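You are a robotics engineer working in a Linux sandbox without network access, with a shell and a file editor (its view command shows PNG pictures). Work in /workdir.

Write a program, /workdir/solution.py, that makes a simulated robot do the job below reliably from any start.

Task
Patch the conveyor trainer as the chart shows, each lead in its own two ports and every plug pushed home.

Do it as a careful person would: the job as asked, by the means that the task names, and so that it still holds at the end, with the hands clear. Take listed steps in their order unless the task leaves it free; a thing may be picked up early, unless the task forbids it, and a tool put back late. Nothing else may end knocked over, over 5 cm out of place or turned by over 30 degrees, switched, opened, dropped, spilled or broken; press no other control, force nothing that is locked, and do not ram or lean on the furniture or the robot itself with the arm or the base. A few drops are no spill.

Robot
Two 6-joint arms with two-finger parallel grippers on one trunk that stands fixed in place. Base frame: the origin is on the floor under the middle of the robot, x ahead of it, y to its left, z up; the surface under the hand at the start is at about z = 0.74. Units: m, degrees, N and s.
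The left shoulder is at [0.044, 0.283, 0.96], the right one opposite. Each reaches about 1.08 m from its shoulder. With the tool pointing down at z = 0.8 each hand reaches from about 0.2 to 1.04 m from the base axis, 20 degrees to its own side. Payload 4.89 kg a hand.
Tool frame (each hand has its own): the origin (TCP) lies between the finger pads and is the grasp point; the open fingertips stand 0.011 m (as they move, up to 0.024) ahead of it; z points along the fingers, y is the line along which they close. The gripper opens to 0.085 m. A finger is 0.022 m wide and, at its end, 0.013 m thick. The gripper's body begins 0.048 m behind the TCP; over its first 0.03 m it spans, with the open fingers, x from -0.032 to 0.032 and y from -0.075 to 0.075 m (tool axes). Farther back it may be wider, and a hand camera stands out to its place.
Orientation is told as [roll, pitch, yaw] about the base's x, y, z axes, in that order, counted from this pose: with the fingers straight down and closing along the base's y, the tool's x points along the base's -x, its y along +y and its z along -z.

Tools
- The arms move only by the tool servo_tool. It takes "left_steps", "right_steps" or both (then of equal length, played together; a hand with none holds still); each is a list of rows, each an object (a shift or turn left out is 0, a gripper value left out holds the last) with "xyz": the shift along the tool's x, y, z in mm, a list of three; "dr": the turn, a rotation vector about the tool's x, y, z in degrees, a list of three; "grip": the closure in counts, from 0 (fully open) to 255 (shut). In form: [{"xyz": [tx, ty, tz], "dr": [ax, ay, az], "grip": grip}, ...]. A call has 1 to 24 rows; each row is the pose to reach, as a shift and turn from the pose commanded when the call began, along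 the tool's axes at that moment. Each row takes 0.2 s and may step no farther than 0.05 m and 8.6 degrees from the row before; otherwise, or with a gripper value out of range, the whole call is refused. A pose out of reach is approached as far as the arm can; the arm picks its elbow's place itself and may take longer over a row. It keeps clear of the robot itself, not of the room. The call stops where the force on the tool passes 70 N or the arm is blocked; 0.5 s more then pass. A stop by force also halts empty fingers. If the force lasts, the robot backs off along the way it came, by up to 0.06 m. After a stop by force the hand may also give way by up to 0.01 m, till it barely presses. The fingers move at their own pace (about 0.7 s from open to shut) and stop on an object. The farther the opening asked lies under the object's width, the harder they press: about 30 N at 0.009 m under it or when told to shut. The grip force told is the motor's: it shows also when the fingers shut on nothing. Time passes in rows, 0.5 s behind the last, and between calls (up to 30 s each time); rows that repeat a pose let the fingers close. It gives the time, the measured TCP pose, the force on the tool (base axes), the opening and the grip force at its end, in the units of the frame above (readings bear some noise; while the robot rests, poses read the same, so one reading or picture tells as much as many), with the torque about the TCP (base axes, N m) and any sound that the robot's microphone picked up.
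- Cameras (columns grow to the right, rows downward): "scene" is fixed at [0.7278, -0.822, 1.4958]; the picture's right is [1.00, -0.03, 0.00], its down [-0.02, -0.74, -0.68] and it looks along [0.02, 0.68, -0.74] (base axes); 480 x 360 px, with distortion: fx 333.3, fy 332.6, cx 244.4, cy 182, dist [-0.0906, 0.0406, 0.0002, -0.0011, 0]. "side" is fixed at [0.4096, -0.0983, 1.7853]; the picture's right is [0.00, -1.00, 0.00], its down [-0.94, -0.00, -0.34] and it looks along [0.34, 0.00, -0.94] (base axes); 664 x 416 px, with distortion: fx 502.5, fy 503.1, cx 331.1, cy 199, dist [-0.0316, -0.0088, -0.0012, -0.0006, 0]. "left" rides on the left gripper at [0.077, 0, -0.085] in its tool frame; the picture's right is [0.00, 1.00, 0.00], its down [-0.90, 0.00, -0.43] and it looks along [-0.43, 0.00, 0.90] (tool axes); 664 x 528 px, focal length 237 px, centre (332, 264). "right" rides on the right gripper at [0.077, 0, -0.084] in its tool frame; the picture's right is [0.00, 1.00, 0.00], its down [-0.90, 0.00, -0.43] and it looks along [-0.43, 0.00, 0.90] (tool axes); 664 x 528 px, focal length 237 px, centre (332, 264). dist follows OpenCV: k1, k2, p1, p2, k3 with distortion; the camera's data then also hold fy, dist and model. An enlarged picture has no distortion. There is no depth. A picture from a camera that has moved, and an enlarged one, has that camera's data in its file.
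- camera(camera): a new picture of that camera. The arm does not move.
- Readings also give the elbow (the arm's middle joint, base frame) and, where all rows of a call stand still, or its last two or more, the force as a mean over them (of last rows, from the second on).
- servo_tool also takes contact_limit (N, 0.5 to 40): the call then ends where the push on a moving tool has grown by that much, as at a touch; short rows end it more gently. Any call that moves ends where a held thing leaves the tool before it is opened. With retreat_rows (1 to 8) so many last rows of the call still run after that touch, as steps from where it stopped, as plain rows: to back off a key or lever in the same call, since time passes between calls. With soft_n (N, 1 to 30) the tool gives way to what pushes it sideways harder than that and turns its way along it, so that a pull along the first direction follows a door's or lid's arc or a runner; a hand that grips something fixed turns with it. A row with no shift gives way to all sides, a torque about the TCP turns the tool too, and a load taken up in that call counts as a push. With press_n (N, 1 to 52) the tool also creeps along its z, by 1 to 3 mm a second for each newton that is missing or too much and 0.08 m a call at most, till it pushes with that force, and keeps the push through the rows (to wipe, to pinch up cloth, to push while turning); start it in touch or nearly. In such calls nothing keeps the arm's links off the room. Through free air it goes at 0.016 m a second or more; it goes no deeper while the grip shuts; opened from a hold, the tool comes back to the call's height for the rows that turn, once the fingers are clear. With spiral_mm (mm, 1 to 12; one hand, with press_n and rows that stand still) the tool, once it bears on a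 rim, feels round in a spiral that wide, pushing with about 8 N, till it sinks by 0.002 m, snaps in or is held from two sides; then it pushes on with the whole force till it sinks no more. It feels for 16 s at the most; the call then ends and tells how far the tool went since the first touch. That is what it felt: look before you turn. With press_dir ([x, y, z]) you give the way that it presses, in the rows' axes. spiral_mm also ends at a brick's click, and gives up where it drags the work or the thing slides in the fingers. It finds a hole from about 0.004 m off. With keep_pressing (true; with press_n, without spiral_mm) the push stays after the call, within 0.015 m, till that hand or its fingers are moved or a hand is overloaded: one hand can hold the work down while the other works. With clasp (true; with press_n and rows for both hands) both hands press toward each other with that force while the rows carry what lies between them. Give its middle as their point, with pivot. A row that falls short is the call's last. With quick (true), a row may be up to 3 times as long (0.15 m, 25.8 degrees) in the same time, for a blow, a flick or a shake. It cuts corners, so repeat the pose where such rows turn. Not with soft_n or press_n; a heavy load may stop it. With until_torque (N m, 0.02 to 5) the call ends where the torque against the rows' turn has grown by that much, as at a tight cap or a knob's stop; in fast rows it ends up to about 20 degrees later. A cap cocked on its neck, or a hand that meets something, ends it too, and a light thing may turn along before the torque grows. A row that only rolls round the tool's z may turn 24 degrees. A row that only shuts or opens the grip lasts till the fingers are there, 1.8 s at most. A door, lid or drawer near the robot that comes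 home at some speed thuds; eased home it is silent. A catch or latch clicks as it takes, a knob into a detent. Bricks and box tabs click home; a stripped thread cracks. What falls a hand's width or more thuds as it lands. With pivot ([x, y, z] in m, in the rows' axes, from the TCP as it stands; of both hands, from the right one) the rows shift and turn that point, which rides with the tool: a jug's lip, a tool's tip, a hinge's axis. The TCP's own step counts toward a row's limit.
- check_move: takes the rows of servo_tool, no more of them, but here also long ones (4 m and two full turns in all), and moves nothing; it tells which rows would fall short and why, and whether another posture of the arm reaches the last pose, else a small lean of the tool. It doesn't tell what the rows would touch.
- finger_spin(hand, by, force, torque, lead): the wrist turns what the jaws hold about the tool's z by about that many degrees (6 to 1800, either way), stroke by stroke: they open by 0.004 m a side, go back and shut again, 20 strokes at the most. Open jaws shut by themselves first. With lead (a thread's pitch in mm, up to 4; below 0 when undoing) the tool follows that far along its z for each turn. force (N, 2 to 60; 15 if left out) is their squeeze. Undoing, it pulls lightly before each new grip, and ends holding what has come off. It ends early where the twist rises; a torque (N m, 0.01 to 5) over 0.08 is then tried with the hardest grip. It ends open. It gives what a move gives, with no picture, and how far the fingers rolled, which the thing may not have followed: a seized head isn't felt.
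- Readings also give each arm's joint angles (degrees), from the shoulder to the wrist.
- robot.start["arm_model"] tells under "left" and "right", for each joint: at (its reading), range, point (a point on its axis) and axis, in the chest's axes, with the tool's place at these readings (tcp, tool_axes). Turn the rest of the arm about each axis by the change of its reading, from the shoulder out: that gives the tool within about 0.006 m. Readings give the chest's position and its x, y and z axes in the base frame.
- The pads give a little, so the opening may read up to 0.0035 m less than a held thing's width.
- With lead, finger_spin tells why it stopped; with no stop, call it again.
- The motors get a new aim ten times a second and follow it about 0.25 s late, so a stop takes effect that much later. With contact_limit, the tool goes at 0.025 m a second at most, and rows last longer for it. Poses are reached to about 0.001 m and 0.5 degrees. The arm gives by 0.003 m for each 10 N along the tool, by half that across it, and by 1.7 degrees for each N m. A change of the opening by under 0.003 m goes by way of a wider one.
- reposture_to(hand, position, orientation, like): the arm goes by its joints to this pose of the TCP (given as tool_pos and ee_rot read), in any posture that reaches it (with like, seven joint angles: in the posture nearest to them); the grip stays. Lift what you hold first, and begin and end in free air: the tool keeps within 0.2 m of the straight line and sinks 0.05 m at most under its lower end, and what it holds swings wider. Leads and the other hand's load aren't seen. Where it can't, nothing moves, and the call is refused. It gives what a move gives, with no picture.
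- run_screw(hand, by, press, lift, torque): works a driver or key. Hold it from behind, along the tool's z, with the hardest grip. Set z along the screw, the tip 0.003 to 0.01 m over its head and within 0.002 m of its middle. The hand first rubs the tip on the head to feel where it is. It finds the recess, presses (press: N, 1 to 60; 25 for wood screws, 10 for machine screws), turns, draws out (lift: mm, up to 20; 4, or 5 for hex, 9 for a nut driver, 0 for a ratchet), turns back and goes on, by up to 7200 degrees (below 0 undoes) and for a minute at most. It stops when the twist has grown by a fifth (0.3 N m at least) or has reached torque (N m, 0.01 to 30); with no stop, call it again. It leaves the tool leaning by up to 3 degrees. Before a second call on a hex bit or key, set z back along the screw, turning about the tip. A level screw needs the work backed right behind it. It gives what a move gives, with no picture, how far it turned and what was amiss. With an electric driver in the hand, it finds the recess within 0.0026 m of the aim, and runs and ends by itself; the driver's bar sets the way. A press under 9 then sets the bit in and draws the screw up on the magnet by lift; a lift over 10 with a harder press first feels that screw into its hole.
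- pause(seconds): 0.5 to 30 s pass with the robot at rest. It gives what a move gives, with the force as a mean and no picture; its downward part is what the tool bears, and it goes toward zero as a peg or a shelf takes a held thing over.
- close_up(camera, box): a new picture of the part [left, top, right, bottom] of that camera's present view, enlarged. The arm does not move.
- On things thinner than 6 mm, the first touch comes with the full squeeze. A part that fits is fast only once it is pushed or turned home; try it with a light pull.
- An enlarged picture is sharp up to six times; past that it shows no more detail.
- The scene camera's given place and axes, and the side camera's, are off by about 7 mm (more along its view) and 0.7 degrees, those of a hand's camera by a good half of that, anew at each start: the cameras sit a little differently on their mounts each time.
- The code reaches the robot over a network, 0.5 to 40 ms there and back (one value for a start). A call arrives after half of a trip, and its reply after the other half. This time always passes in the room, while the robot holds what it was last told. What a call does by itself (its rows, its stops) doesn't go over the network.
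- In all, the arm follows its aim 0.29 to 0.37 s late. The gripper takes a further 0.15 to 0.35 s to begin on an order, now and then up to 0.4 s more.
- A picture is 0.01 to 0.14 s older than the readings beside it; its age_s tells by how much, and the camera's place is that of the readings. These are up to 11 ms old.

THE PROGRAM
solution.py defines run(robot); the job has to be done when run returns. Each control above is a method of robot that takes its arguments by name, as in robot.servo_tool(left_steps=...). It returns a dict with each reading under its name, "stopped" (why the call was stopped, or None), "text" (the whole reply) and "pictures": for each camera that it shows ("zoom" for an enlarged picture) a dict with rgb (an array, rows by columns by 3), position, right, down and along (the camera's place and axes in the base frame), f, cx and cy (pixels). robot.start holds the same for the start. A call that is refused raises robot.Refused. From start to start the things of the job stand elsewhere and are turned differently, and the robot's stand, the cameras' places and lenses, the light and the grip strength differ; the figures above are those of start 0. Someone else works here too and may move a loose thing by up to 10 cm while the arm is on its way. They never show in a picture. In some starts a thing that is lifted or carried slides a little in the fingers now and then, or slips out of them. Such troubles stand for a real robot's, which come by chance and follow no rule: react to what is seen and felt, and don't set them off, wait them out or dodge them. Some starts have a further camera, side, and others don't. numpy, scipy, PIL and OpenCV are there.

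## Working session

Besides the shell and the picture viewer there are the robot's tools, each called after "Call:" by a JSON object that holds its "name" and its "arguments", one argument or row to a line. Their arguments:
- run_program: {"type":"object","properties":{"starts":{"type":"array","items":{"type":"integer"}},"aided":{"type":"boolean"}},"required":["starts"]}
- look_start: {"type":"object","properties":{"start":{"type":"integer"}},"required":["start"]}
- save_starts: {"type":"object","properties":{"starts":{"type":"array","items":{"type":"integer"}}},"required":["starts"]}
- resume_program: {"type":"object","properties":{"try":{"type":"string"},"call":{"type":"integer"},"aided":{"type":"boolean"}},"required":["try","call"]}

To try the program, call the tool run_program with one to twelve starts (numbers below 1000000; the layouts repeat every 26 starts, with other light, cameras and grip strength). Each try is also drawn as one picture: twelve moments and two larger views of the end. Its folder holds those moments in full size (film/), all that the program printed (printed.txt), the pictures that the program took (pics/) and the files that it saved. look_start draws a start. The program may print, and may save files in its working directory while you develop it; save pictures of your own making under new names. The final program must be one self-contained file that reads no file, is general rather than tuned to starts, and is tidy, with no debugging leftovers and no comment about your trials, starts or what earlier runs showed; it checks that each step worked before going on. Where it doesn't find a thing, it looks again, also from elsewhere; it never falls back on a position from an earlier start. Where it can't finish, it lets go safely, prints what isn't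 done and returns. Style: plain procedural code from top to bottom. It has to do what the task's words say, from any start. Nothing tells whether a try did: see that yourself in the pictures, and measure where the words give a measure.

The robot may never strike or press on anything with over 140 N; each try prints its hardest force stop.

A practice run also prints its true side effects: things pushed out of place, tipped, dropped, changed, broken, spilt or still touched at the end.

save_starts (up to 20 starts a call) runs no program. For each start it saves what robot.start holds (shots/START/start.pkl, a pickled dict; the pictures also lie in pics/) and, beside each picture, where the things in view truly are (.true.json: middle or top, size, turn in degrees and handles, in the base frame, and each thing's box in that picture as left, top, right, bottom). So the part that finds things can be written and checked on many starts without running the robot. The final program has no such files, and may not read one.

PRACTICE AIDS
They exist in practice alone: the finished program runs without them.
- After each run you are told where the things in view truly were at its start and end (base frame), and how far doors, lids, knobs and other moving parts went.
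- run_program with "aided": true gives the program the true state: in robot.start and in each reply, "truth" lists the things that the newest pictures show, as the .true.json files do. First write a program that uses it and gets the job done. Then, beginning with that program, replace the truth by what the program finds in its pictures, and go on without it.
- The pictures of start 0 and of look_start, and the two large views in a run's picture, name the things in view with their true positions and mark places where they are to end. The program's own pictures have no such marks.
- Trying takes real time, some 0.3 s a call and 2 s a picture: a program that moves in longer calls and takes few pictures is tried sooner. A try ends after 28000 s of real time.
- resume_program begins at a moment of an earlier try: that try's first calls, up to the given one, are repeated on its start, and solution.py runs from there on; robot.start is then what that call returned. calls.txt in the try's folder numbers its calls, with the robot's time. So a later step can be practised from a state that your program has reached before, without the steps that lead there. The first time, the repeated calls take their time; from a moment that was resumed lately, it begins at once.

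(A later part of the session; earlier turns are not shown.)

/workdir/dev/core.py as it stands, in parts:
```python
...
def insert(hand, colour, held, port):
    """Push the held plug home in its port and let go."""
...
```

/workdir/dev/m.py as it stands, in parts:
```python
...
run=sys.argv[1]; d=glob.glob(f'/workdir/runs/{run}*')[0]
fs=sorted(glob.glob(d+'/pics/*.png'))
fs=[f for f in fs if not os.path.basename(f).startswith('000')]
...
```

```bash
cd /workdir && for r in 015 016 017 018 019 020 021 024 025; do echo "=== $r"; head -c 1800 runs/${r}_start3/printed.txt; echo; done
```

```text
=== 015
Setback: the left hand did not arrive (stopped in row 6 (left hand): the held thing left the tool; the command [40]
Setback: the left hand did not arrive (stopped in row 7 (left hand): the held thing left the tool; the command [59]
Setback: the left hand did not arrive (stopped in row 7 (left hand): the held thing left the tool; the command [78]
Setback: the fingers closed to 0.0 mm on the white plug. [95]
Setback: the left hand did not arrive (stopped in row 7 (left hand): the held thing left the tool; the command [116]
Setback: the fingers closed to 0.1 mm on the white plug. [137]
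Setback: the fingers closed to 0.0 mm on the white plug. [156]
Setback: the left hand did not arrive (stopped in row 6 (left hand): the held thing left the tool; the command [177]
Setback: the left hand did not arrive (stopped in row 8 (left hand): the held thing left the tool; the command [205]
Setback: no loose white plug can be taken. [462]
Setback: the left hand did not arrive (stopped in row 7 (left hand): the held thing left the tool; the command [484]
Setback: no loose white plug can be taken. [504]
Setback: no loose white plug can be taken. [518]
Setback: the left hand did not arrive (stopped in row 7 (left hand): the held thing left the tool; the command [540]
Setback: the white plug is no longer where it was. [559]
Setback: the left hand did not arrive (stopped in row 5 (left hand): the held thing left the tool; the command [583]
  LAY DOWN call 604 [604]
Setback: the left hand did not arrive (stopped in row 6 (left hand): the held thing left the tool; the command [605]
  LAY DOWN call 629 [629]
Setback: the left hand did not arrive (stopped in row 8 (left hand): the held thing left the tool; the command [630]
Setback: no loose white plug can be taken. [654]
Setback: the port can't
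=== 016
(array([0.882 , 0.3766, 0.7649]), np.float64(65.32272661103906), np.float64(-50.60006004653415)) [-0.1, -0.1, 1.6]
0 None [0.8388 0.387  0.7765] [-0.2, -2.6, 0.1] 0.0118
1 None [0.7951 0.386  0.7752] [4.4, -12.5, -2.2] 0.0118
2 it fell short [0.7706 0.3766 0.7753] [9.0, -15.9, -1.9] 0.0125
3 it fell short [0.7706 0.3766 0.7754] [8.7, -15.9, -2.4] 0.0125
4 it fell short [0.7689 0.3767 0.7745] [8.7, -15.8, -2.0] 0.0125
5 it fell short [0.7689 0.3767 0.7745] [8.5, -16.3, -2.2] 0.0125
6 it fell short [0.7669 0.3765 0.7757] [10.7, -16.9, -1.6] 0.0125
7 it fell short [0.7584 0.3811 0.775 ] [4.1, -6.7, -0.4] 0.0128
8 stopped in row 3 (left hand): the held t [0.7441 0.3887 0.7728] [0.8, 0.4, 0.3] 0.0
9 it fell short [0.7077 0.4019 0.7742] [0.5, 0.6, 0.9] 0.0
seated 0 real 60 cpu 2 [21]

=== 017
0.11636181178352072 68.17226273899195
110 None [0.8092 0.3446 0.7785] [-0.2, 0.4, 0.0]
150 None [0.7643 0.3104 0.779 ] [-0.4, -0.3, 0.5]
   pull stopped in row 6 (left hand): the force  0.1229 [7.3, -4.9, -1.2] 0.0118
   pull stopped in row 2 (left hand): the force  0.1232 [5.5, -3.4, -1.1] 0.0118
   pull stopped in row 1 (left hand): the force  0.1217 [5.7, -2.4, -1.0] 0.0118
180 None [0.7467 0.2688 0.7809] [-0.1, 0.6, -0.3]
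   pull stopped in row 6 (left hand): the force  0.1216 [6.7, 0.6, -1.6] 0.0118
   pull stopped in row 1 (left hand): the force  0.1214 [5.3, 0.6, -0.7] 0.0118
   pull stopped in row 1 (left hand): the force  0.1211 [4.0, 0.7, -0.6] 0.0118
205 None [0.7657 0.2336 0.7814] [-0.4, -0.3, -0.3]
   pull stopped in row 6 (left hand): the force  0.1173 [6.3, 3.9, -1.4] 0.0118
   pull stopped in row 2 (left hand): the force  0.1161 [4.4, 2.4, -1.1] 0.0118
   pull stopped in row 2 (left hand): the force  0.1157 [4.1, 2.7, -0.9] 0.0118
225 None [0.7799 0.2125 0.7791] [-0.6, 0.0, -1.1]
   pull stopped in row 6 (left hand): the force  0.1117 [3.4, 6.2, 0.0] 0.0118
   pull stopped in row 2 (left hand): the force  0.1115 [2.6, 3.7, -0.5] 0.0118
   pull stopped in row 1 (left hand): the force  0.1113 [3.2, 2.8, -1.0] 0.0118
seated 0 real 57 cpu 1 [26]

=== 018
w 0.0078
0.10850691060741235 68.1605514279641
   pull 15  0.115 [12.9, 0.8, -1.5] 0.0078
   pull 15  0.1159 [15.3, 0.8, -2.1] 0.0078
   pull 22  0.1174 [21.9, 0.4, -2.4] 0.0078
   pull 22  0.1174 [21.6, 0.3, -1.8] 0.0078
   pull 30  0.1234 [29.6, 1.3, -3.0] 0.0079
   pull 30  0.1238 [29.7, 0.9, -2.1] 0.0079
   pull 38  0.1263 [37.7, 1.3, -4.0] 0.0079
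   pull 38  0.1264 [37.6, 1.4, -4.7] 0.0079
   pull 45  0.1286 [43.9, 2.1, -4.5] 0.0079
   pull 45  0.1287 [43.4, 1.4, -4.3] 0.0079
   pull 52  0.1309 [50.9, 1.6, -5.8] 0.0079
   pull 52  0.131 [51.2, 2.1, -5.6] 0.0079
seated 0 real 57 cpu 1 [30]

=== 019
w 0.0
0.0776873071927676 244.26327599738266
   pull 190 10  0.106 [0.1, 0.4, 0.5] 0.0
   pull 190 18  0.1819 [-0.4, 0.1, -1.0] 0.0
seated 0 real 24 cpu 3 [20]

=== 020
w 0.012
0.10651863826185819 247.45822005830263
w 0.0059
   pull 190 10 stopped in row 15 (left hand): the held  0.0836 [-0.3, 0.1, -0.1] 0.0001
seated 0 real 34 cpu 3 [25]

=== 021
w 0.0118
0.10513564287839253 248.1467707837791
   pull 180 10  0.1094 [9.7, 0.2, -3.7] 0.0118
   pull 180 15  0.112 [14.4, 0.0, -5.1] 0.0118
   pull 180 19  0.1138 [18.2, 1.7, -5.9] 0.0118
   pull 140 10  0.1137 [4.2, -3.2, -2.4] 0.0118
   pull 140 15  0.1185 [12.1, -8.8, -3.6] 0.0118
   pull 140 19  0.1183 [14.7, -11.1, -4.4] 0.0118
   pull 110 10  0.1172 [2.4, -6.9, -2.7] 0.0118
   pull 110 15  0.1212 [6.5, -14.2, -4.5] 0.0118
   pull 110 19  0.1229 [6.7, -17.2, -4.6] 0.0118
   pull 110 24  0.1256 [8.0, -21.3, -5.2] 0.0118
   pull 110 30 stopped in row 15 (left hand): the held  0.1462 [0.5, -0.3, -0.4] 0.0
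seated 0 real 64 cpu 3 [36]

=== 024

=== 025
Setback: the left hand did not arrive (stopped in row 3 (left hand): the force on the tool changed by as much  [40]
  LAY DOWN call 40 [40]
Setback: the left hand did not arrive (stopped in row 3 (left hand): the force on the tool changed by as much  [41]
Setback: the left hand did not arrive (stopped in row 5 (left hand): the force on the tool changed by as much  [63]
  LAY DOWN call 63 [63]
Setback: the left hand did not arrive (stopped in row 2 (left hand): the force on the tool changed by as much  [64]
Setback: the left hand did not arrive (stopped in row 5 (left hand): the force on the tool changed by as much  [86]
  LAY DOWN call 86 [86]
Setback: the left hand did not arrive (stopped in row 2 (left hand): the force on the tool changed by as much  [87]
Setback: the left hand did not arrive (stopped in row 5 (left hand): the force on the tool changed by as much  [109]
  LAY DOWN call 109 [109]
Setback: the left hand did not arrive (stopped in row 1 (left hand): the force on the tool changed by as much  [110]
  LAY DOWN call 130 [130]
Setback: the left hand did not arrive (stopped in row 2 (left hand): the force on the tool changed by as much  [131]
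  LAY DOWN call 131 [131]
Setback: the left hand did not arrive (stopped in row 2 (left hand): the force on the tool changed by as much  [132]
Setback: the left hand did not arrive (stopped in row 4 (left hand): the force on the tool changed by as much  [394]
  LAY DOWN call 394 [394]
Setback: the left hand did not arrive (stopped in row 1 (left hand): the force on the tool changed by as much  [395]
  LAY DOWN call 420 [420]
Setback: the left hand did not arrive (stopped in row 2 (left hand): the force on the tool changed by as much  [421]
  LAY DOWN call 421 [421]
Setback: the left hand did not arrive (stopped in row 2 (head: cannot open 'runs/024_start3/printed.txt' for reading: No such file or directory
```

```bash
cd /workdir && cat dev/exp.py | head -150; cat dev/hooks.py | head -80; cat tmp/p.py; ls runs/032_start81/pics | head -40
```

```text
def _restore(robot, run, idx):
    views, ev = _pk.load(open(f'/workdir/runs/{run}/log.pkl', 'rb'))
    for k, x in views[idx]['state'].items(): setattr(S, k, x)
    S.robot, S.reading, S.random, S.held, S.survey = robot, robot.start, np.random.default_rng(0), None, []


# ================= development hooks
import pickle as _pk, time as _time, os as _os
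np.set_printoptions(precision=4, suppress=True, linewidth=220)
_D = SimpleNamespace(views=[], truth=None, n=0, ev=[])
_LOG = open('log.txt', 'w'); _print = print
def print(*a, **k):
    _print(*a, file=_LOG, flush=True)
    if str(a[0]).startswith(('Setback', 'Not done', 'All leads', 'seated', '  LAY')): _print(*[str(x)[:110] for x in a], f'[{_D.n}]')
class _Rob:
    def __init__(s, r): s._r = r; s.start = r.start; s.Refused = r.Refused
    def __getattr__(s, k):
        f = getattr(s._r, k)
        def g(**kw):
            r = f(**kw); _D.n += 1
            if 'truth' in r: _D.truth = r['truth']
            if k in ('servo_tool', 'pause'):
                ex = [l for l in r['text'].split('\n') if not l.startswith(('left_', 'right_', 'chest', 't:', 'left joints', 'right joints'))]
                ex = [e.replace('the force on the tool changed by as much as was asked', 'TOUCH').replace('it sank and bears again, or is held from two sides', 'SANK').split('; the commanded')[0].replace(' tool went since the first touch', ' went') for e in ex]
                if ex: print(f'   [{_D.n} t={r["t"]}]', [e[:150] for e in ex])
            return r
        return g
def _fmt(p): return f"c={(p.face - 0.0115 * p.axis).round(3)} az={azimuth_of(p.axis):.0f} tilt={np.degrees(np.arccos(np.clip(-p.axis[2],-1,1))):.1f} s={getattr(p, 'score', 0):.2f}"
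def _true(colour, p):
    T = [t for t in (_D.truth or []) if t['name'] == colour + ' plug']
    if not T: return ''
    c = p.face - 0.0115 * p.axis; t = min(T, key=lambda t: np.linalg.norm(c - t['centre']))
    return f" | err {(1000 * (c - t['centre'])).round(1)} tilt {t['tilt']}"
def _wrap(name, after=None, before=None):
    if name not in globals(): return
    f = globals()[name]
    def g(*a, **k):
        if before: before(*a, **k)
        r = f(*a, **k)
        if after: after(r, *a, **k)
        return r
    globals()[name] = g
def _look(v, *a, **k):
    v.n = _D.n; v.truth = _D.truth; v.idx = len(_D.views)
    d = dict(vars(v)); d['rgb'] = cv2.imencode('.png', v.rgb.astype(np.uint8))[1]; d['tints'] = {}
    d['state'] = {k: (dict(x) if isinstance(x, dict) else list(x) if isinstance(x, list) else x) for k, x in vars(S).items() if k not in ('robot', 'reading', 'random', 'survey', 'held')}
    _D.views.append(d)
_wrap('look', _look)
_wrap('adjust', lambda r, v: print('adjust', round(r, 3), [len(x.ports) for x in v], S.box, round(azimuth_of(S.box_axes[:, 0]), 2), {h: (1000 * m).round(1) for h, m in S.mount.items()}))
_wrap('survey', lambda r, c: [print(f'  spot v{p.view.idx}', c, _fmt(p), _true(c, p)) for p in r[:5] if _VERB])
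def _meas(r, h, c, p):
    if r is None: return print(f'  measure v{len(_D.views)-1} none', c, _fmt(p), _true(c, p))
    fits = getattr(r, 'fits', [r]); _D.ev.append(('measure', [f.view.idx for f in fits], c, p.face, p.axis))
    print(f'  measure v{fits[0].view.idx}', h, c, _fmt(r), [round(float(f.score), 2) for f in fits], _true(c, r))
_wrap('measure_plug', _meas)
def _held(r, side, c, place, axes, g):
    w = SimpleNamespace(face=place + axes @ r.face, axis=axes @ r.axis, score=r.score)
    print(f'  held v{side.idx}', c, f's={r.score:.2f}', _true(c, w), f'| d {(1000 * (r.face - g.face)).round(1)} ang {grasp_angle(g):.1f}->{grasp_angle(r):.1f}')
_wrap('fit_held', _held)
_wrap('grasp', lambda r, c, p: print('  picked firm', r[1], 'w', S.reading[p.hand + '_gripper_width']),
      lambda c, p: print(f'  pick v{len(_D.views)} call {_D.n}', p.hand, 'angle', p.angle, 'az', round(p.azimuth), 'cost', round(getattr(p, 'cost', -1), 2), 'direct', getattr(p, 'direct', None), 'crowd', round(float(crowding([f.view for f in p.plug.fits], c, p.plug)), 2) if p.plug.fits else None))
_wrap('pin_depth', lambda r, *a: print('  depth', round(1000 * r, 1)))
_wrap('lay_down', None, lambda *a: print('  LAY DOWN call', _D.n))
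_wrap('landing_place', lambda r, c, p, b: print('  landing', r[:2].round(3), 'bearing', b, round(azimuth_of(r - port_place(p)))))
_wrap('standing_height', lambda r, v, c, p: (_D.ev.append(('stand', v.idx, c, p)), print(f'  stand v{v.idx}', c, p, r if r is None else round(1000 * r, 1))))
_wrap('patch_end', None, lambda c, *a: print('==', c, 'call', _D.n, 't', S.reading['t']))
_wrap('decipher', lambda r, *a: print('chart', round(float(r[0]), 2), r[1]))
_wrap('lay_out_anew', None, lambda *a: print('  LAY: RESEAT', a))
_VERB = False
_run = run
def run(robot):
    t0 = _time.time()
    try: _run(_Rob(robot))
    finally:
        _pk.dump((_D.views, _D.ev), open('log.pkl', 'wb')); print('seated', len(S.seated), 'real', round(_time.time() - t0), 'cpu', round(_time.process_time()))
import sys,glob; sys.path.insert(0,'dev')
from ana import *
cols=int(sys.argv[1]); d=glob.glob('runs/'+sys.argv[2]+'*')[0]; ims=[]
for n in sys.argv[3].split(','):
    f=glob.glob(f'{d}/pics/{int(n):03d}_*.png')[0]; im=cv2.imread(f)[::-1,::-1].copy()
    ims.append(label(im,f.split('/')[-1][:-4]))
montage(ims,cols)
000_left.json
000_left.png
000_right.json
000_right.png
000_scene.json
000_scene.png
000_side.json
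000_side.png
004_left.json
004_left.png
006_zoom.json
006_zoom.png
009_zoom.json
009_zoom.png
011_zoom.json
011_zoom.png
014_zoom.json
014_zoom.png
018_zoom.json
018_zoom.png
020_zoom.json
020_zoom.png
023_zoom.json
023_zoom.png
025_zoom.json
025_zoom.png
028_zoom.json
028_zoom.png
030_right.json
030_right.png
033_left.json
033_left.png
037_zoom.json
037_zoom.png
039_zoom.json
039_zoom.png
044_zoom.json
044_zoom.png
060_right.json
060_right.png
```

```bash
cd /workdir && ls runs/032_start81/pics | grep png | sed -n 8,60p | tr '\n' ' '; python tmp/p.py 3 032_start81 6,9,11,14,37,39
```

```text
011_zoom.png 014_zoom.png 018_zoom.png 020_zoom.png 023_zoom.png 025_zoom.png 028_zoom.png 030_right.png 033_left.png 037_zoom.png 039_zoom.png 044_zoom.png 060_right.png 063_left.png 067_zoom.png 069_zoom.png 074_zoom.png 090_right.png 092_left.png 096_zoom.png 098_zoom.png 103_zoom.png 118_left.png 120_right.png 124_zoom.png 126_zoom.png 131_zoom.png 145_left.png 147_right.png 151_zoom.png 153_zoom.png 156_zoom.png 171_zoom.png 172_zoom.png 180_left.png 182_right.png 185_zoom.png 187_zoom.png 191_zoom.png 200_zoom.png 201_zoom.png 209_left.png 211_right.png 215_zoom.png 217_zoom.png 220_zoom.png 233_zoom.png 234_zoom.png 242_left.png 244_right.png 247_zoom.png 250_zoom.png 253_zoom.png 
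```

View /workdir/tmp/m.png

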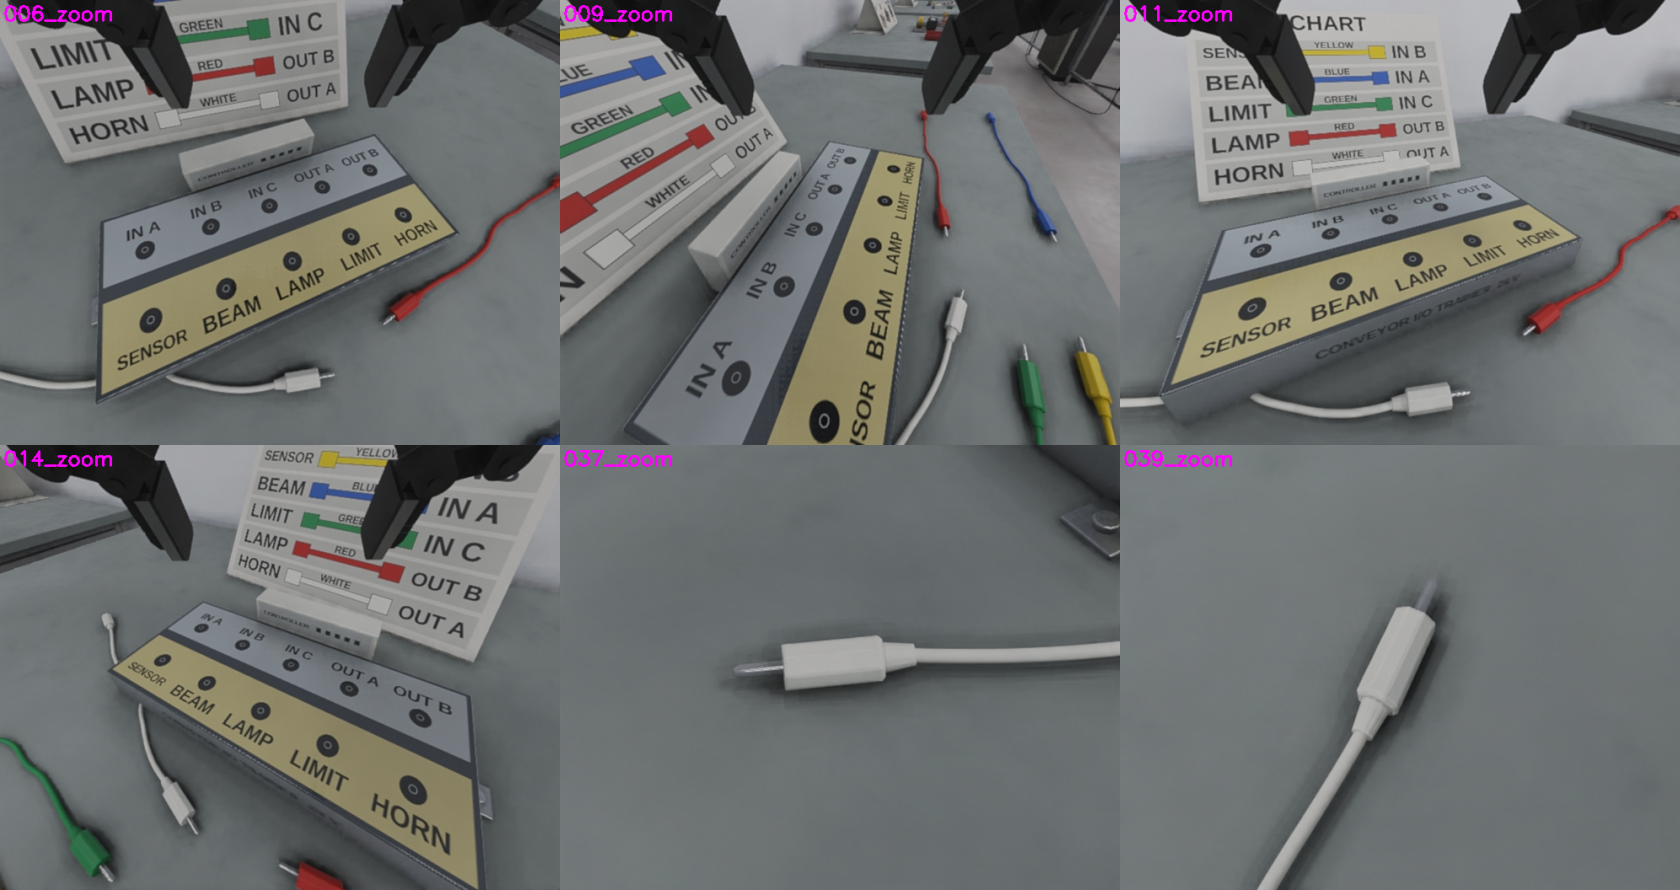

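Call:
{"name": "run_program", "arguments": {
  "starts": [88,89,90,91,92,93,94,95,96,97,98,99]
}}

```text
start 88: the program ran to its end; ended at 768 s after 379 calls; force stops 0; side effects: none; picture: runs/033_start88/film.png
truly, at the start (base frame, m): yellow lead middle [0.626, 0.05, 0.743]; yellow plug middle [0.644, 0.197, 0.746], turned 174.0 degrees; yellow plug middle [0.606, -0.097, 0.746], turned 168.0 degrees; blue lead middle [0.64, -0.304, 0.743]; blue plug middle [0.675, -0.161, 0.747], turned -172.0 degrees; blue plug middle [0.618, -0.451, 0.746], turned 173.0 degrees; green lead middle [0.656, 0.193, 0.743]; green plug middle [0.642, 0.34, 0.746], turned -174.0 degrees; green plug middle [0.67, 0.045, 0.746], turned -174.0 degrees; red lead middle [0.652, -0.152, 0.745]; red plug middle [0.612, -0.008, 0.748], turned 11.0 degrees; red plug middle [0.683, -0.297, 0.746], turned -168.0 degrees; white lead middle [0.697, 0.084, 0.743]; white plug middle [0.69, 0.232, 0.746], turned -177.0 degrees; white plug middle [0.704, -0.064, 0.746], turned -177.0 degrees
truly, at the end (base frame, m): yellow lead middle [0.84, 0.009, 0.83]; yellow plug middle [0.871, 0.014, 0.788], turned -56.0 degrees; yellow plug middle [0.809, 0.078, 0.788], turned -133.0 degrees; blue lead middle [0.863, 0.041, 0.822]; blue plug middle [0.809, 0.014, 0.788], turned -69.0 degrees; blue plug middle [0.871, 0.078, 0.788], turned -21.0 degrees; green lead middle [0.857, -0.107, 0.857]; green plug middle [0.871, -0.05, 0.788], turned -57.0 degrees; green plug middle [0.809, -0.114, 0.788], turned -132.0 degrees; red lead middle [0.866, -0.109, 0.85]; red plug middle [0.871, -0.179, 0.788], turned -26.0 degrees; red plug middle [0.809, -0.05, 0.788], turned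 -153.0 degrees; white lead middle [0.877, -0.162, 0.829]; white plug middle [0.871, -0.114, 0.788], turned -55.0 degrees; white plug middle [0.809, -0.178, 0.788], turned -131.0 degrees
Setback: the blue plug has slipped out of the fingers.
All leads are patched as the chart shows.

start 89: the program ran to its end; ended at 966 s after 463 calls; force stops 0; side effects: none; picture: runs/033_start89/film.png
truly, at the start (base frame, m): yellow lead middle [0.621, 0.149, 0.743]; yellow plug middle [0.633, 0.297, 0.746], turned 176.0 degrees; yellow plug middle [0.609, 0.001, 0.746], turned 176.0 degrees; blue lead middle [0.722, -0.314, 0.744]; blue plug middle [0.751, -0.17, 0.746], turned 164.0 degrees; blue plug middle [0.724, -0.462, 0.746], turned 5.0 degrees; green lead middle [0.724, 0.283, 0.743]; green plug middle [0.76, 0.427, 0.746], turned 167.0 degrees; green plug middle [0.688, 0.139, 0.746], turned 167.0 degrees; red lead middle [0.728, -0.27, 0.743]; red plug middle [0.685, -0.13, 0.746], turned -170.0 degrees; red plug middle [0.779, -0.408, 0.746], turned -162.0 degrees; white lead middle [0.749, 0.141, 0.743]; white plug middle [0.782, 0.286, 0.746], turned 168.0 degrees; white plug middle [0.717, -0.004, 0.746], turned 168.0 degrees
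truly, at the end (base frame, m): yellow lead middle [0.839, 0.059, 0.831]; yellow plug middle [0.871, 0.064, 0.788], turned -57.0 degrees; yellow plug middle [0.809, 0.128, 0.788], turned -140.0 degrees; blue lead middle [0.873, 0.078, 0.837]; blue plug middle [0.809, 0.064, 0.788], turned 44.0 degrees; blue plug middle [0.871, 0.128, 0.788], turned 159.0 degrees; green lead middle [0.855, -0.051, 0.862]; green plug middle [0.871, 0.0, 0.788], turned -56.0 degrees; green plug middle [0.809, -0.064, 0.788], turned -131.0 degrees; red lead middle [0.826, -0.066, 0.843]; red plug middle [0.808, 0.0, 0.788], turned -51.0 degrees; red plug middle [0.871, -0.129, 0.788], turned -110.0 degrees; white lead middle [0.878, -0.11, 0.824]; white plug middle [0.871, -0.064, 0.788], turned -55.0 degrees; white plug middle [0.809, -0.128, 0.788], turned -131.0 degrees
Setback: the green plug has slipped out of the fingers.
Setback: the fingers met something 7 mm short of the red plug.
Setback: the fingers met something 7 mm short of the red plug.
Setback: the fingers met something 8 mm short of the red plug.
All leads are patched as the chart shows.

start 90: the program ran to its end; ended at 690 s after 334 calls; force stops 0; side effects: none; picture: runs/033_start90/film.png
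truly, at the start (base frame, m): yellow lead middle [0.61, 0.22, 0.743]; yellow plug middle [0.609, 0.368, 0.746], turned -179.0 degrees; yellow plug middle [0.611, 0.071, 0.746], turned -179.0 degrees; blue lead middle [0.644, -0.181, 0.743]; blue plug middle [0.657, -0.033, 0.746], turned 175.0 degrees; blue plug middle [0.63, -0.329, 0.746], turned 175.0 degrees; green lead middle [0.632, 0.145, 0.743]; green plug middle [0.652, 0.292, 0.746], turned 173.0 degrees; green plug middle [0.612, -0.002, 0.746], turned 173.0 degrees; red lead middle [0.779, -0.255, 0.743]; red plug middle [0.73, -0.114, 0.746], turned -160.0 degrees; red plug middle [0.828, -0.395, 0.746], turned -160.0 degrees; white lead middle [0.757, 0.233, 0.743]; white plug middle [0.77, 0.381, 0.746], turned 175.0 degrees; white plug middle [0.744, 0.085, 0.746], turned 175.0 degrees
truly, at the end (base frame, m): yellow lead middle [0.841, 0.059, 0.832]; yellow plug middle [0.809, 0.128, 0.788], turned 37.0 degrees; yellow plug middle [0.871, 0.064, 0.788], turned 124.0 degrees; blue lead middle [0.849, 0.072, 0.86]; blue plug middle [0.809, 0.064, 0.788], turned 40.0 degrees; blue plug middle [0.871, 0.128, 0.788], turned 115.0 degrees; green lead middle [0.857, -0.054, 0.859]; green plug middle [0.809, -0.064, 0.788], turned 32.0 degrees; green plug middle [0.871, 0.0, 0.788], turned 126.0 degrees; red lead middle [0.838, -0.065, 0.835]; red plug middle [0.808, 0.0, 0.788], turned -83.0 degrees; red plug middle [0.871, -0.128, 0.788], turned -115.0 degrees; white lead middle [0.878, -0.11, 0.827]; white plug middle [0.871, -0.064, 0.788], turned -56.0 degrees; white plug middle [0.809, -0.128, 0.788], turned -132.0 degrees
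All leads are patched as the chart shows.

start 91: the program ran to its end; ended at 716 s after 341 calls; force stops 0; side effects: none; picture: runs/033_start91/film.png
truly, at the start (base frame, m): yellow lead middle [0.618, 0.261, 0.743]; yellow plug middle [0.618, 0.41, 0.746], turned -179.0 degrees; yellow plug middle [0.619, 0.113, 0.746], turned -179.0 degrees; blue lead middle [0.634, -0.102, 0.743]; blue plug middle [0.636, 0.046, 0.746], turned 180.0 degrees; blue plug middle [0.633, -0.251, 0.746], turned 180.0 degrees; green lead middle [0.651, 0.33, 0.743]; green plug middle [0.654, 0.478, 0.746], turned 180.0 degrees; green plug middle [0.649, 0.181, 0.746], turned 180.0 degrees; red lead middle [0.736, -0.155, 0.743]; red plug middle [0.706, -0.01, 0.746], turned -168.0 degrees; red plug middle [0.766, -0.301, 0.746], turned -168.0 degrees; white lead middle [0.72, 0.217, 0.743]; white plug middle [0.751, 0.363, 0.746], turned 169.0 degrees; white plug middle [0.689, 0.072, 0.746], turned 169.0 degrees
truly, at the end (base frame, m): yellow lead middle [0.84, 0.159, 0.831]; yellow plug middle [0.809, 0.228, 0.788], turned 36.0 degrees; yellow plug middle [0.871, 0.164, 0.788], turned 125.0 degrees; blue lead middle [0.851, 0.173, 0.861]; blue plug middle [0.871, 0.228, 0.788], turned -65.0 degrees; blue plug middle [0.809, 0.164, 0.788], turned -140.0 degrees; green lead middle [0.857, 0.049, 0.862]; green plug middle [0.871, 0.1, 0.788], turned -55.0 degrees; green plug middle [0.809, 0.036, 0.788], turned -143.0 degrees; red lead middle [0.842, 0.034, 0.842]; red plug middle [0.809, 0.1, 0.788], turned -60.0 degrees; red plug middle [0.871, -0.029, 0.788], turned -113.0 degrees; white lead middle [0.879, -0.011, 0.829]; white plug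 middle [0.871, 0.036, 0.788], turned -54.0 degrees; white plug middle [0.809, -0.028, 0.788], turned -140.0 degrees
All leads are patched as the chart shows.

start 92: the program ran to its end; ended at 737 s after 356 calls; force stops 0; side effects: none; picture: runs/033_start92/film.png
truly, at the start (base frame, m): yellow lead middle [0.623, 0.114, 0.743]; yellow plug middle [0.626, 0.262, 0.746], turned 179.0 degrees; yellow plug middle [0.62, -0.035, 0.746], turned 179.0 degrees; blue lead middle [0.65, -0.312, 0.743]; blue plug middle [0.664, -0.164, 0.746], turned 175.0 degrees; blue plug middle [0.635, -0.46, 0.746], turned 175.0 degrees; green lead middle [0.678, 0.122, 0.743]; green plug middle [0.68, 0.271, 0.746], turned 180.0 degrees; green plug middle [0.676, -0.026, 0.746], turned 180.0 degrees; red lead middle [0.772, -0.239, 0.743]; red plug middle [0.724, -0.099, 0.746], turned -161.0 degrees; red plug middle [0.819, -0.38, 0.746], turned -161.0 degrees; white lead middle [0.761, 0.129, 0.743]; white plug middle [0.784, 0.275, 0.746], turned 172.0 degrees; white plug middle [0.738, -0.018, 0.746], turned 172.0 degrees
truly, at the end (base frame, m): yellow lead middle [0.842, 0.009, 0.829]; yellow plug middle [0.809, 0.078, 0.788], turned 47.0 degrees; yellow plug middle [0.871, 0.014, 0.788], turned 125.0 degrees; blue lead middle [0.87, 0.026, 0.84]; blue plug middle [0.871, 0.079, 0.788], turned -66.0 degrees; blue plug middle [0.809, 0.014, 0.788], turned -95.0 degrees; green lead middle [0.857, -0.103, 0.86]; green plug middle [0.809, -0.114, 0.788], turned 49.0 degrees; green plug middle [0.871, -0.049, 0.788], turned 125.0 degrees; red lead middle [0.838, -0.115, 0.837]; red plug middle [0.809, -0.05, 0.788], turned -82.0 degrees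; red plug middle [0.871, -0.178, 0.788], turned -115.0 degrees; white lead middle [0.878, -0.161, 0.827]; white plug middle [0.871, -0.114, 0.788], turned -56.0 degrees; white plug middle [0.809, -0.178, 0.788], turned -133.0 degrees
All leads are patched as the chart shows.

start 93: the program ran to its end; ended at 750 s after 379 calls; force stops 0; side effects: none; picture: runs/033_start93/film.png
truly, at the start (base frame, m): yellow lead middle [0.623, 0.234, 0.743]; yellow plug middle [0.617, 0.382, 0.746], turned -178.0 degrees; yellow plug middle [0.628, 0.085, 0.746], turned -178.0 degrees; blue lead middle [0.628, -0.155, 0.743]; blue plug middle [0.628, -0.006, 0.746], turned -180.0 degrees; blue plug middle [0.628, -0.303, 0.746], turned -179.0 degrees; green lead middle [0.735, 0.272, 0.743]; green plug middle [0.73, 0.421, 0.746], turned -178.0 degrees; green plug middle [0.74, 0.124, 0.746], turned -178.0 degrees; red lead middle [0.747, -0.167, 0.743]; red plug middle [0.721, -0.021, 0.746], turned -169.0 degrees; red plug middle [0.774, -0.313, 0.746], turned -169.0 degrees; white lead middle [0.678, 0.207, 0.743]; white plug middle [0.651, 0.353, 0.746], turned -169.0 degrees; white plug middle [0.706, 0.061, 0.746], turned -169.0 degrees
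truly, at the end (base frame, m): yellow lead middle [0.841, 0.059, 0.832]; yellow plug middle [0.809, 0.128, 0.788], turned 40.0 degrees; yellow plug middle [0.871, 0.064, 0.788], turned 125.0 degrees; blue lead middle [0.852, 0.073, 0.86]; blue plug middle [0.809, 0.064, 0.788], turned 39.0 degrees; blue plug middle [0.871, 0.128, 0.788], turned 114.0 degrees; green lead middle [0.853, -0.044, 0.865]; green plug middle [0.871, 0.0, 0.788], turned -56.0 degrees; green plug middle [0.809, -0.064, 0.788], turned -131.0 degrees; red lead middle [0.846, -0.067, 0.851]; red plug middle [0.808, 0.0, 0.788], turned -51.0 degrees; red plug middle [0.871, -0.129, 0.788], turned -113.0 degrees; white lead middle [0.878, -0.111, 0.829]; white plug middle [0.871, -0.064, 0.788], turned -55.0 degrees; white plug middle [0.809, -0.128, 0.788], turned -133.0 degrees
All leads are patched as the chart shows.

start 94: the program ran to its end; ended at 694 s after 333 calls; force stops 0; side effects: none; picture: runs/033_start94/film.png
truly, at the start (base frame, m): yellow lead middle [0.619, 0.125, 0.743]; yellow plug middle [0.618, 0.273, 0.746], turned -179.0 degrees; yellow plug middle [0.62, -0.024, 0.746], turned -179.0 degrees; blue lead middle [0.643, -0.243, 0.743]; blue plug middle [0.639, -0.095, 0.746], turned -178.0 degrees; blue plug middle [0.647, -0.392, 0.746], turned -178.0 degrees; green lead middle [0.679, 0.124, 0.743]; green plug middle [0.683, 0.273, 0.746], turned 179.0 degrees; green plug middle [0.676, -0.024, 0.746], turned 179.0 degrees; red lead middle [0.723, -0.329, 0.743]; red plug middle [0.734, -0.181, 0.746], turned 176.0 degrees; red plug middle [0.712, -0.478, 0.746], turned 176.0 degrees; white lead middle [0.745, 0.161, 0.743]; white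 plug middle [0.771, 0.307, 0.746], turned 171.0 degrees; white plug middle [0.719, 0.015, 0.746], turned 171.0 degrees
truly, at the end (base frame, m): yellow lead middle [0.841, -0.041, 0.831]; yellow plug middle [0.809, 0.028, 0.788], turned 44.0 degrees; yellow plug middle [0.871, -0.036, 0.788], turned 124.0 degrees; blue lead middle [0.849, -0.027, 0.861]; blue plug middle [0.809, -0.036, 0.788], turned 39.0 degrees; blue plug middle [0.871, 0.029, 0.788], turned 104.0 degrees; green lead middle [0.858, -0.153, 0.859]; green plug middle [0.809, -0.164, 0.788], turned 45.0 degrees; green plug middle [0.871, -0.1, 0.788], turned 125.0 degrees; red lead middle [0.842, -0.166, 0.84]; red plug middle [0.809, -0.1, 0.788], turned -55.0 degrees; red plug middle [0.871, -0.228, 0.788], turned -114.0 degrees; white lead middle [0.878, -0.21, 0.829]; white plug middle [0.871, -0.163, 0.788], turned -56.0 degrees; white plug middle [0.809, -0.228, 0.788], turned -131.0 degrees
All leads are patched as the chart shows.

start 95: the program ran to its end; ended at 762 s after 358 calls; force stops 0; side effects: none; picture: runs/033_start95/film.png
truly, at the start (base frame, m): yellow lead middle [0.684, 0.278, 0.743]; yellow plug middle [0.718, 0.423, 0.746], turned 165.0 degrees; yellow plug middle [0.664, 0.131, 0.746], turned 175.0 degrees; blue lead middle [0.72, -0.282, 0.743]; blue plug middle [0.737, -0.134, 0.746], turned 173.0 degrees; blue plug middle [0.702, -0.429, 0.746], turned 173.0 degrees; green lead middle [0.633, 0.142, 0.743]; green plug middle [0.641, 0.29, 0.746], turned 177.0 degrees; green plug middle [0.627, -0.007, 0.746], turned 178.0 degrees; red lead middle [0.683, -0.213, 0.743]; red plug middle [0.672, -0.065, 0.746], turned -172.0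 degrees; red plug middle [0.674, -0.36, 0.746], turned 172.0 degrees; white lead middle [0.762, 0.209, 0.743]; white plug middle [0.798, 0.353, 0.746], turned 167.0 degrees; white plug middle [0.726, 0.065, 0.746], turned 167.0 degrees
truly, at the end (base frame, m): yellow lead middle [0.84, 0.059, 0.831]; yellow plug middle [0.809, 0.128, 0.788], turned 36.0 degrees; yellow plug middle [0.871, 0.064, 0.788], turned 124.0 degrees; blue lead middle [0.844, 0.073, 0.861]; blue plug middle [0.809, 0.064, 0.788], turned 39.0 degrees; blue plug middle [0.871, 0.128, 0.788], turned 104.0 degrees; green lead middle [0.856, -0.05, 0.861]; green plug middle [0.809, -0.064, 0.788], turned 40.0 degrees; green plug middle [0.871, 0.0, 0.788], turned 127.0 degrees; red lead middle [0.843, -0.068, 0.847]; red plug middle [0.871, -0.128, 0.788], turned 63.0 degrees; red plug middle [0.808, 0.0, 0.788], turned 112.0 degrees; white lead middle [0.878, -0.11, 0.829]; white plug middle [0.871, -0.064, 0.788], turned -55.0 degrees; white plug middle [0.809, -0.128, 0.788], turned -127.0 degrees
All leads are patched as the chart shows.

start 96: the program ran to its end; ended at 759 s after 366 calls; force stops 0; side effects: none; picture: runs/033_start96/film.png
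truly, at the start (base frame, m): yellow lead middle [0.634, 0.175, 0.743]; yellow plug middle [0.642, 0.323, 0.746], turned 177.0 degrees; yellow plug middle [0.626, 0.026, 0.746], turned 177.0 degrees; blue lead middle [0.657, -0.176, 0.743]; blue plug middle [0.662, -0.027, 0.746], turned 179.0 degrees; blue plug middle [0.653, -0.324, 0.746], turned 179.0 degrees; green lead middle [0.731, 0.277, 0.744]; green plug middle [0.769, 0.42, 0.746], turned 164.0 degrees; green plug middle [0.694, 0.133, 0.746], turned 176.0 degrees; red lead middle [0.722, -0.163, 0.743]; red plug middle [0.714, -0.015, 0.746], turned -176.0 degrees; red plug middle [0.731, -0.312, 0.746], turned -176.0 degrees; white lead middle [0.733, 0.15, 0.743]; white plug middle [0.72, 0.298, 0.746], turned 177.0 degrees; white plug middle [0.745, 0.002, 0.746], turned -175.0 degrees
truly, at the end (base frame, m): yellow lead middle [0.84, 0.059, 0.831]; yellow plug middle [0.809, 0.128, 0.788], turned 36.0 degrees; yellow plug middle [0.871, 0.064, 0.788], turned 126.0 degrees; blue lead middle [0.848, 0.072, 0.86]; blue plug middle [0.809, 0.064, 0.788], turned 39.0 degrees; blue plug middle [0.871, 0.128, 0.788], turned 115.0 degrees; green lead middle [0.862, -0.045, 0.857]; green plug middle [0.871, 0.0, 0.788], turned -146.0 degrees; green plug middle [0.809, -0.064, 0.788], turned -39.0 degrees; red lead middle [0.837, -0.064, 0.845]; red plug middle [0.808, 0.0, 0.788], turned -94.0 degrees; red plug middle [0.871, -0.129, 0.788], turned -115.0 degrees; white lead middle [0.878, -0.111, 0.828]; white plug middle [0.871, -0.064, 0.788], turned -58.0 degrees; white plug middle [0.809, -0.128, 0.788], turned -144.0 degrees
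All leads are patched as the chart shows.

start 97: the program ran to its end; ended at 716 s after 343 calls; force stops 0; side effects: none; picture: runs/033_start97/film.png
truly, at the start (base frame, m): yellow lead middle [0.611, 0.32, 0.743]; yellow plug middle [0.616, 0.468, 0.746], turned 178.0 degrees; yellow plug middle [0.604, 0.172, 0.746], turned 178.0 degrees; blue lead middle [0.643, -0.099, 0.743]; blue plug middle [0.646, 0.049, 0.746], turned 179.0 degrees; blue plug middle [0.641, -0.248, 0.746], turned 180.0 degrees; green lead middle [0.676, 0.272, 0.743]; green plug middle [0.684, 0.42, 0.746], turned 177.0 degrees; green plug middle [0.667, 0.124, 0.746], turned 177.0 degrees; red lead middle [0.717, -0.167, 0.743]; red plug middle [0.688, -0.021, 0.746], turned -168.0 degrees; red plug middle [0.746, -0.313, 0.746], turned -168.0 degrees; white lead middle [0.743, 0.266, 0.743]; white plug middle [0.781, 0.409, 0.746], turned 166.0 degrees; white plug middle [0.706, 0.122, 0.746], turned 166.0 degrees
truly, at the end (base frame, m): yellow lead middle [0.839, 0.159, 0.831]; yellow plug middle [0.871, 0.164, 0.788], turned -55.0 degrees; yellow plug middle [0.809, 0.228, 0.788], turned -141.0 degrees; blue lead middle [0.851, 0.173, 0.861]; blue plug middle [0.871, 0.228, 0.788], turned -66.0 degrees; blue plug middle [0.809, 0.164, 0.788], turned -144.0 degrees; green lead middle [0.857, 0.047, 0.859]; green plug middle [0.809, 0.036, 0.788], turned 36.0 degrees; green plug middle [0.871, 0.1, 0.788], turned 125.0 degrees; red lead middle [0.838, 0.035, 0.838]; red plug middle [0.809, 0.1, 0.788], turned -69.0 degrees; red plug middle [0.871, -0.028, 0.788], turned -115.0 degrees; white lead middle [0.878, -0.01, 0.827]; white plug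 middle [0.871, 0.036, 0.788], turned -54.0 degrees; white plug middle [0.809, -0.028, 0.788], turned -142.0 degrees
All leads are patched as the chart shows.

start 98: the program ran to its end; ended at 766 s after 367 calls; force stops 0; side effects: none; picture: runs/033_start98/film.png
truly, at the start (base frame, m): yellow lead middle [0.678, 0.104, 0.743]; yellow plug middle [0.683, 0.252, 0.746], turned 178.0 degrees; yellow plug middle [0.671, -0.044, 0.746], turned 178.0 degrees; blue lead middle [0.781, -0.386, 0.743]; blue plug middle [0.806, -0.24, 0.746], turned 172.0 degrees; blue plug middle [0.75, -0.532, 0.746], turned 168.0 degrees; green lead middle [0.811, 0.177, 0.743]; green plug middle [0.817, 0.324, 0.746], turned 175.0 degrees; green plug middle [0.813, 0.028, 0.746], turned -178.0 degrees; red lead middle [0.723, -0.327, 0.743]; red plug middle [0.718, -0.178, 0.746], turned -178.0 degrees; red plug middle [0.724, -0.475, 0.746], turned 179.0 degrees; white lead middle [0.771, 0.094, 0.743]; white plug middle [0.759, 0.242, 0.746], turned -175.0 degrees; white plug middle [0.789, -0.054, 0.746], turned -171.0 degrees
truly, at the end (base frame, m): yellow lead middle [0.891, -0.041, 0.831]; yellow plug middle [0.859, 0.028, 0.788], turned 38.0 degrees; yellow plug middle [0.921, -0.036, 0.788], turned 125.0 degrees; blue lead middle [0.921, -0.024, 0.836]; blue plug middle [0.921, 0.029, 0.788], turned -65.0 degrees; blue plug middle [0.859, -0.036, 0.788], turned -96.0 degrees; green lead middle [0.909, -0.15, 0.861]; green plug middle [0.921, -0.099, 0.788], turned -55.0 degrees; green plug middle [0.859, -0.164, 0.788], turned -133.0 degrees; red lead middle [0.897, -0.167, 0.861]; red plug middle [0.921, -0.228, 0.788], turned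 66.0 degrees; red plug middle [0.859, -0.1, 0.788], turned 140.0 degrees; white lead middle [0.898, -0.165, 0.838]; white plug middle [0.921, -0.164, 0.788], turned 55.0 degrees; white plug middle [0.859, -0.228, 0.788], turned 140.0 degrees
All leads are patched as the chart shows.

start 99: the program ran to its end; ended at 720 s after 347 calls; force stops 0; side effects: none; picture: runs/033_start99/film.png
truly, at the start (base frame, m): yellow lead middle [0.639, 0.1, 0.743]; yellow plug middle [0.639, 0.249, 0.746], turned -180.0 degrees; yellow plug middle [0.639, -0.048, 0.746], turned -180.0 degrees; blue lead middle [0.738, -0.285, 0.744]; blue plug middle [0.738, -0.137, 0.746], turned -175.0 degrees; blue plug middle [0.708, -0.429, 0.746], turned -111.0 degrees; green lead middle [0.681, 0.095, 0.743]; green plug middle [0.69, 0.243, 0.746], turned 177.0 degrees; green plug middle [0.672, -0.053, 0.746], turned 177.0 degrees; red lead middle [0.714, -0.329, 0.743]; red plug middle [0.675, -0.189, 0.746], turned -170.0 degrees; red plug middle [0.771, -0.466, 0.746], turned -156.0 degrees; white lead middle [0.762, 0.141, 0.743]; white plug middle [0.797, 0.285, 0.746], turned 167.0 degrees; white plug middle [0.727, -0.004, 0.746], turned 167.0 degrees
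truly, at the end (base frame, m): yellow lead middle [0.842, -0.041, 0.831]; yellow plug middle [0.809, 0.028, 0.788], turned 42.0 degrees; yellow plug middle [0.871, -0.036, 0.788], turned 126.0 degrees; blue lead middle [0.849, -0.027, 0.858]; blue plug middle [0.809, -0.036, 0.788], turned -53.0 degrees; blue plug middle [0.871, 0.028, 0.788], turned -165.0 degrees; green lead middle [0.857, -0.153, 0.86]; green plug middle [0.809, -0.164, 0.788], turned 47.0 degrees; green plug middle [0.871, -0.1, 0.788], turned 126.0 degrees; red lead middle [0.835, -0.165, 0.836]; red plug middle [0.809, -0.1, 0.788], turned -80.0 degrees; red plug middle [0.871, -0.228, 0.788], turned -115.0 degrees; white lead middle [0.878, -0.21, 0.828]; white plug middle [0.871, -0.164, 0.788], turned -56.0 degrees; white plug middle [0.809, -0.228, 0.788], turned -133.0 degrees
All leads are patched as the chart shows.
```

```bash
cd /workdir && cmp solution.py dev/core.py && cmp solution.py runs/033_start99/solution.py && echo same && cat > tmp/charts.py <<'E'
import sys,glob,re; sys.path.insert(0,'dev')
from ana import *
ims=[]
for d in sorted(glob.glob('runs/032_*')+glob.glob('runs/033_*')):
    fs=sorted(glob.glob(d+'/pics/*.png'))
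    fs=[f for f in fs if not f.split('/')[-1].startswith('000')]
    k=[i for i,f in enumerate(fs) if 'zoom' not in f]
    j=next(i for i in k if i>3)-1
    im=cv2.imread(fs[j])[::-1,::-1].copy()
    im=cv2.resize(im,(330,262),interpolation=cv2.INTER_AREA)
    cv2.putText(im,d[-2:],(4,20),0,0.7,(255,0,255),2); ims.append(im)
cv2.imwrite('tmp/m.png',np.vstack([np.hstack(ims[i:i+6]) for i in range(0,24,6)]))
E
python tmp/charts.py; for d in runs/032_* runs/033_*; do echo -n "${d##*start}:$(grep -c 'slipped out' $d/printed.txt) "; done; echo
```

```text
same
76:0 77:2 78:0 79:1 80:0 81:1 82:0 83:0 84:0 85:3 86:0 87:0 88:1 89:1 90:0 91:0 92:0 93:0 94:0 95:0 96:0 97:0 98:0 99:0 
```

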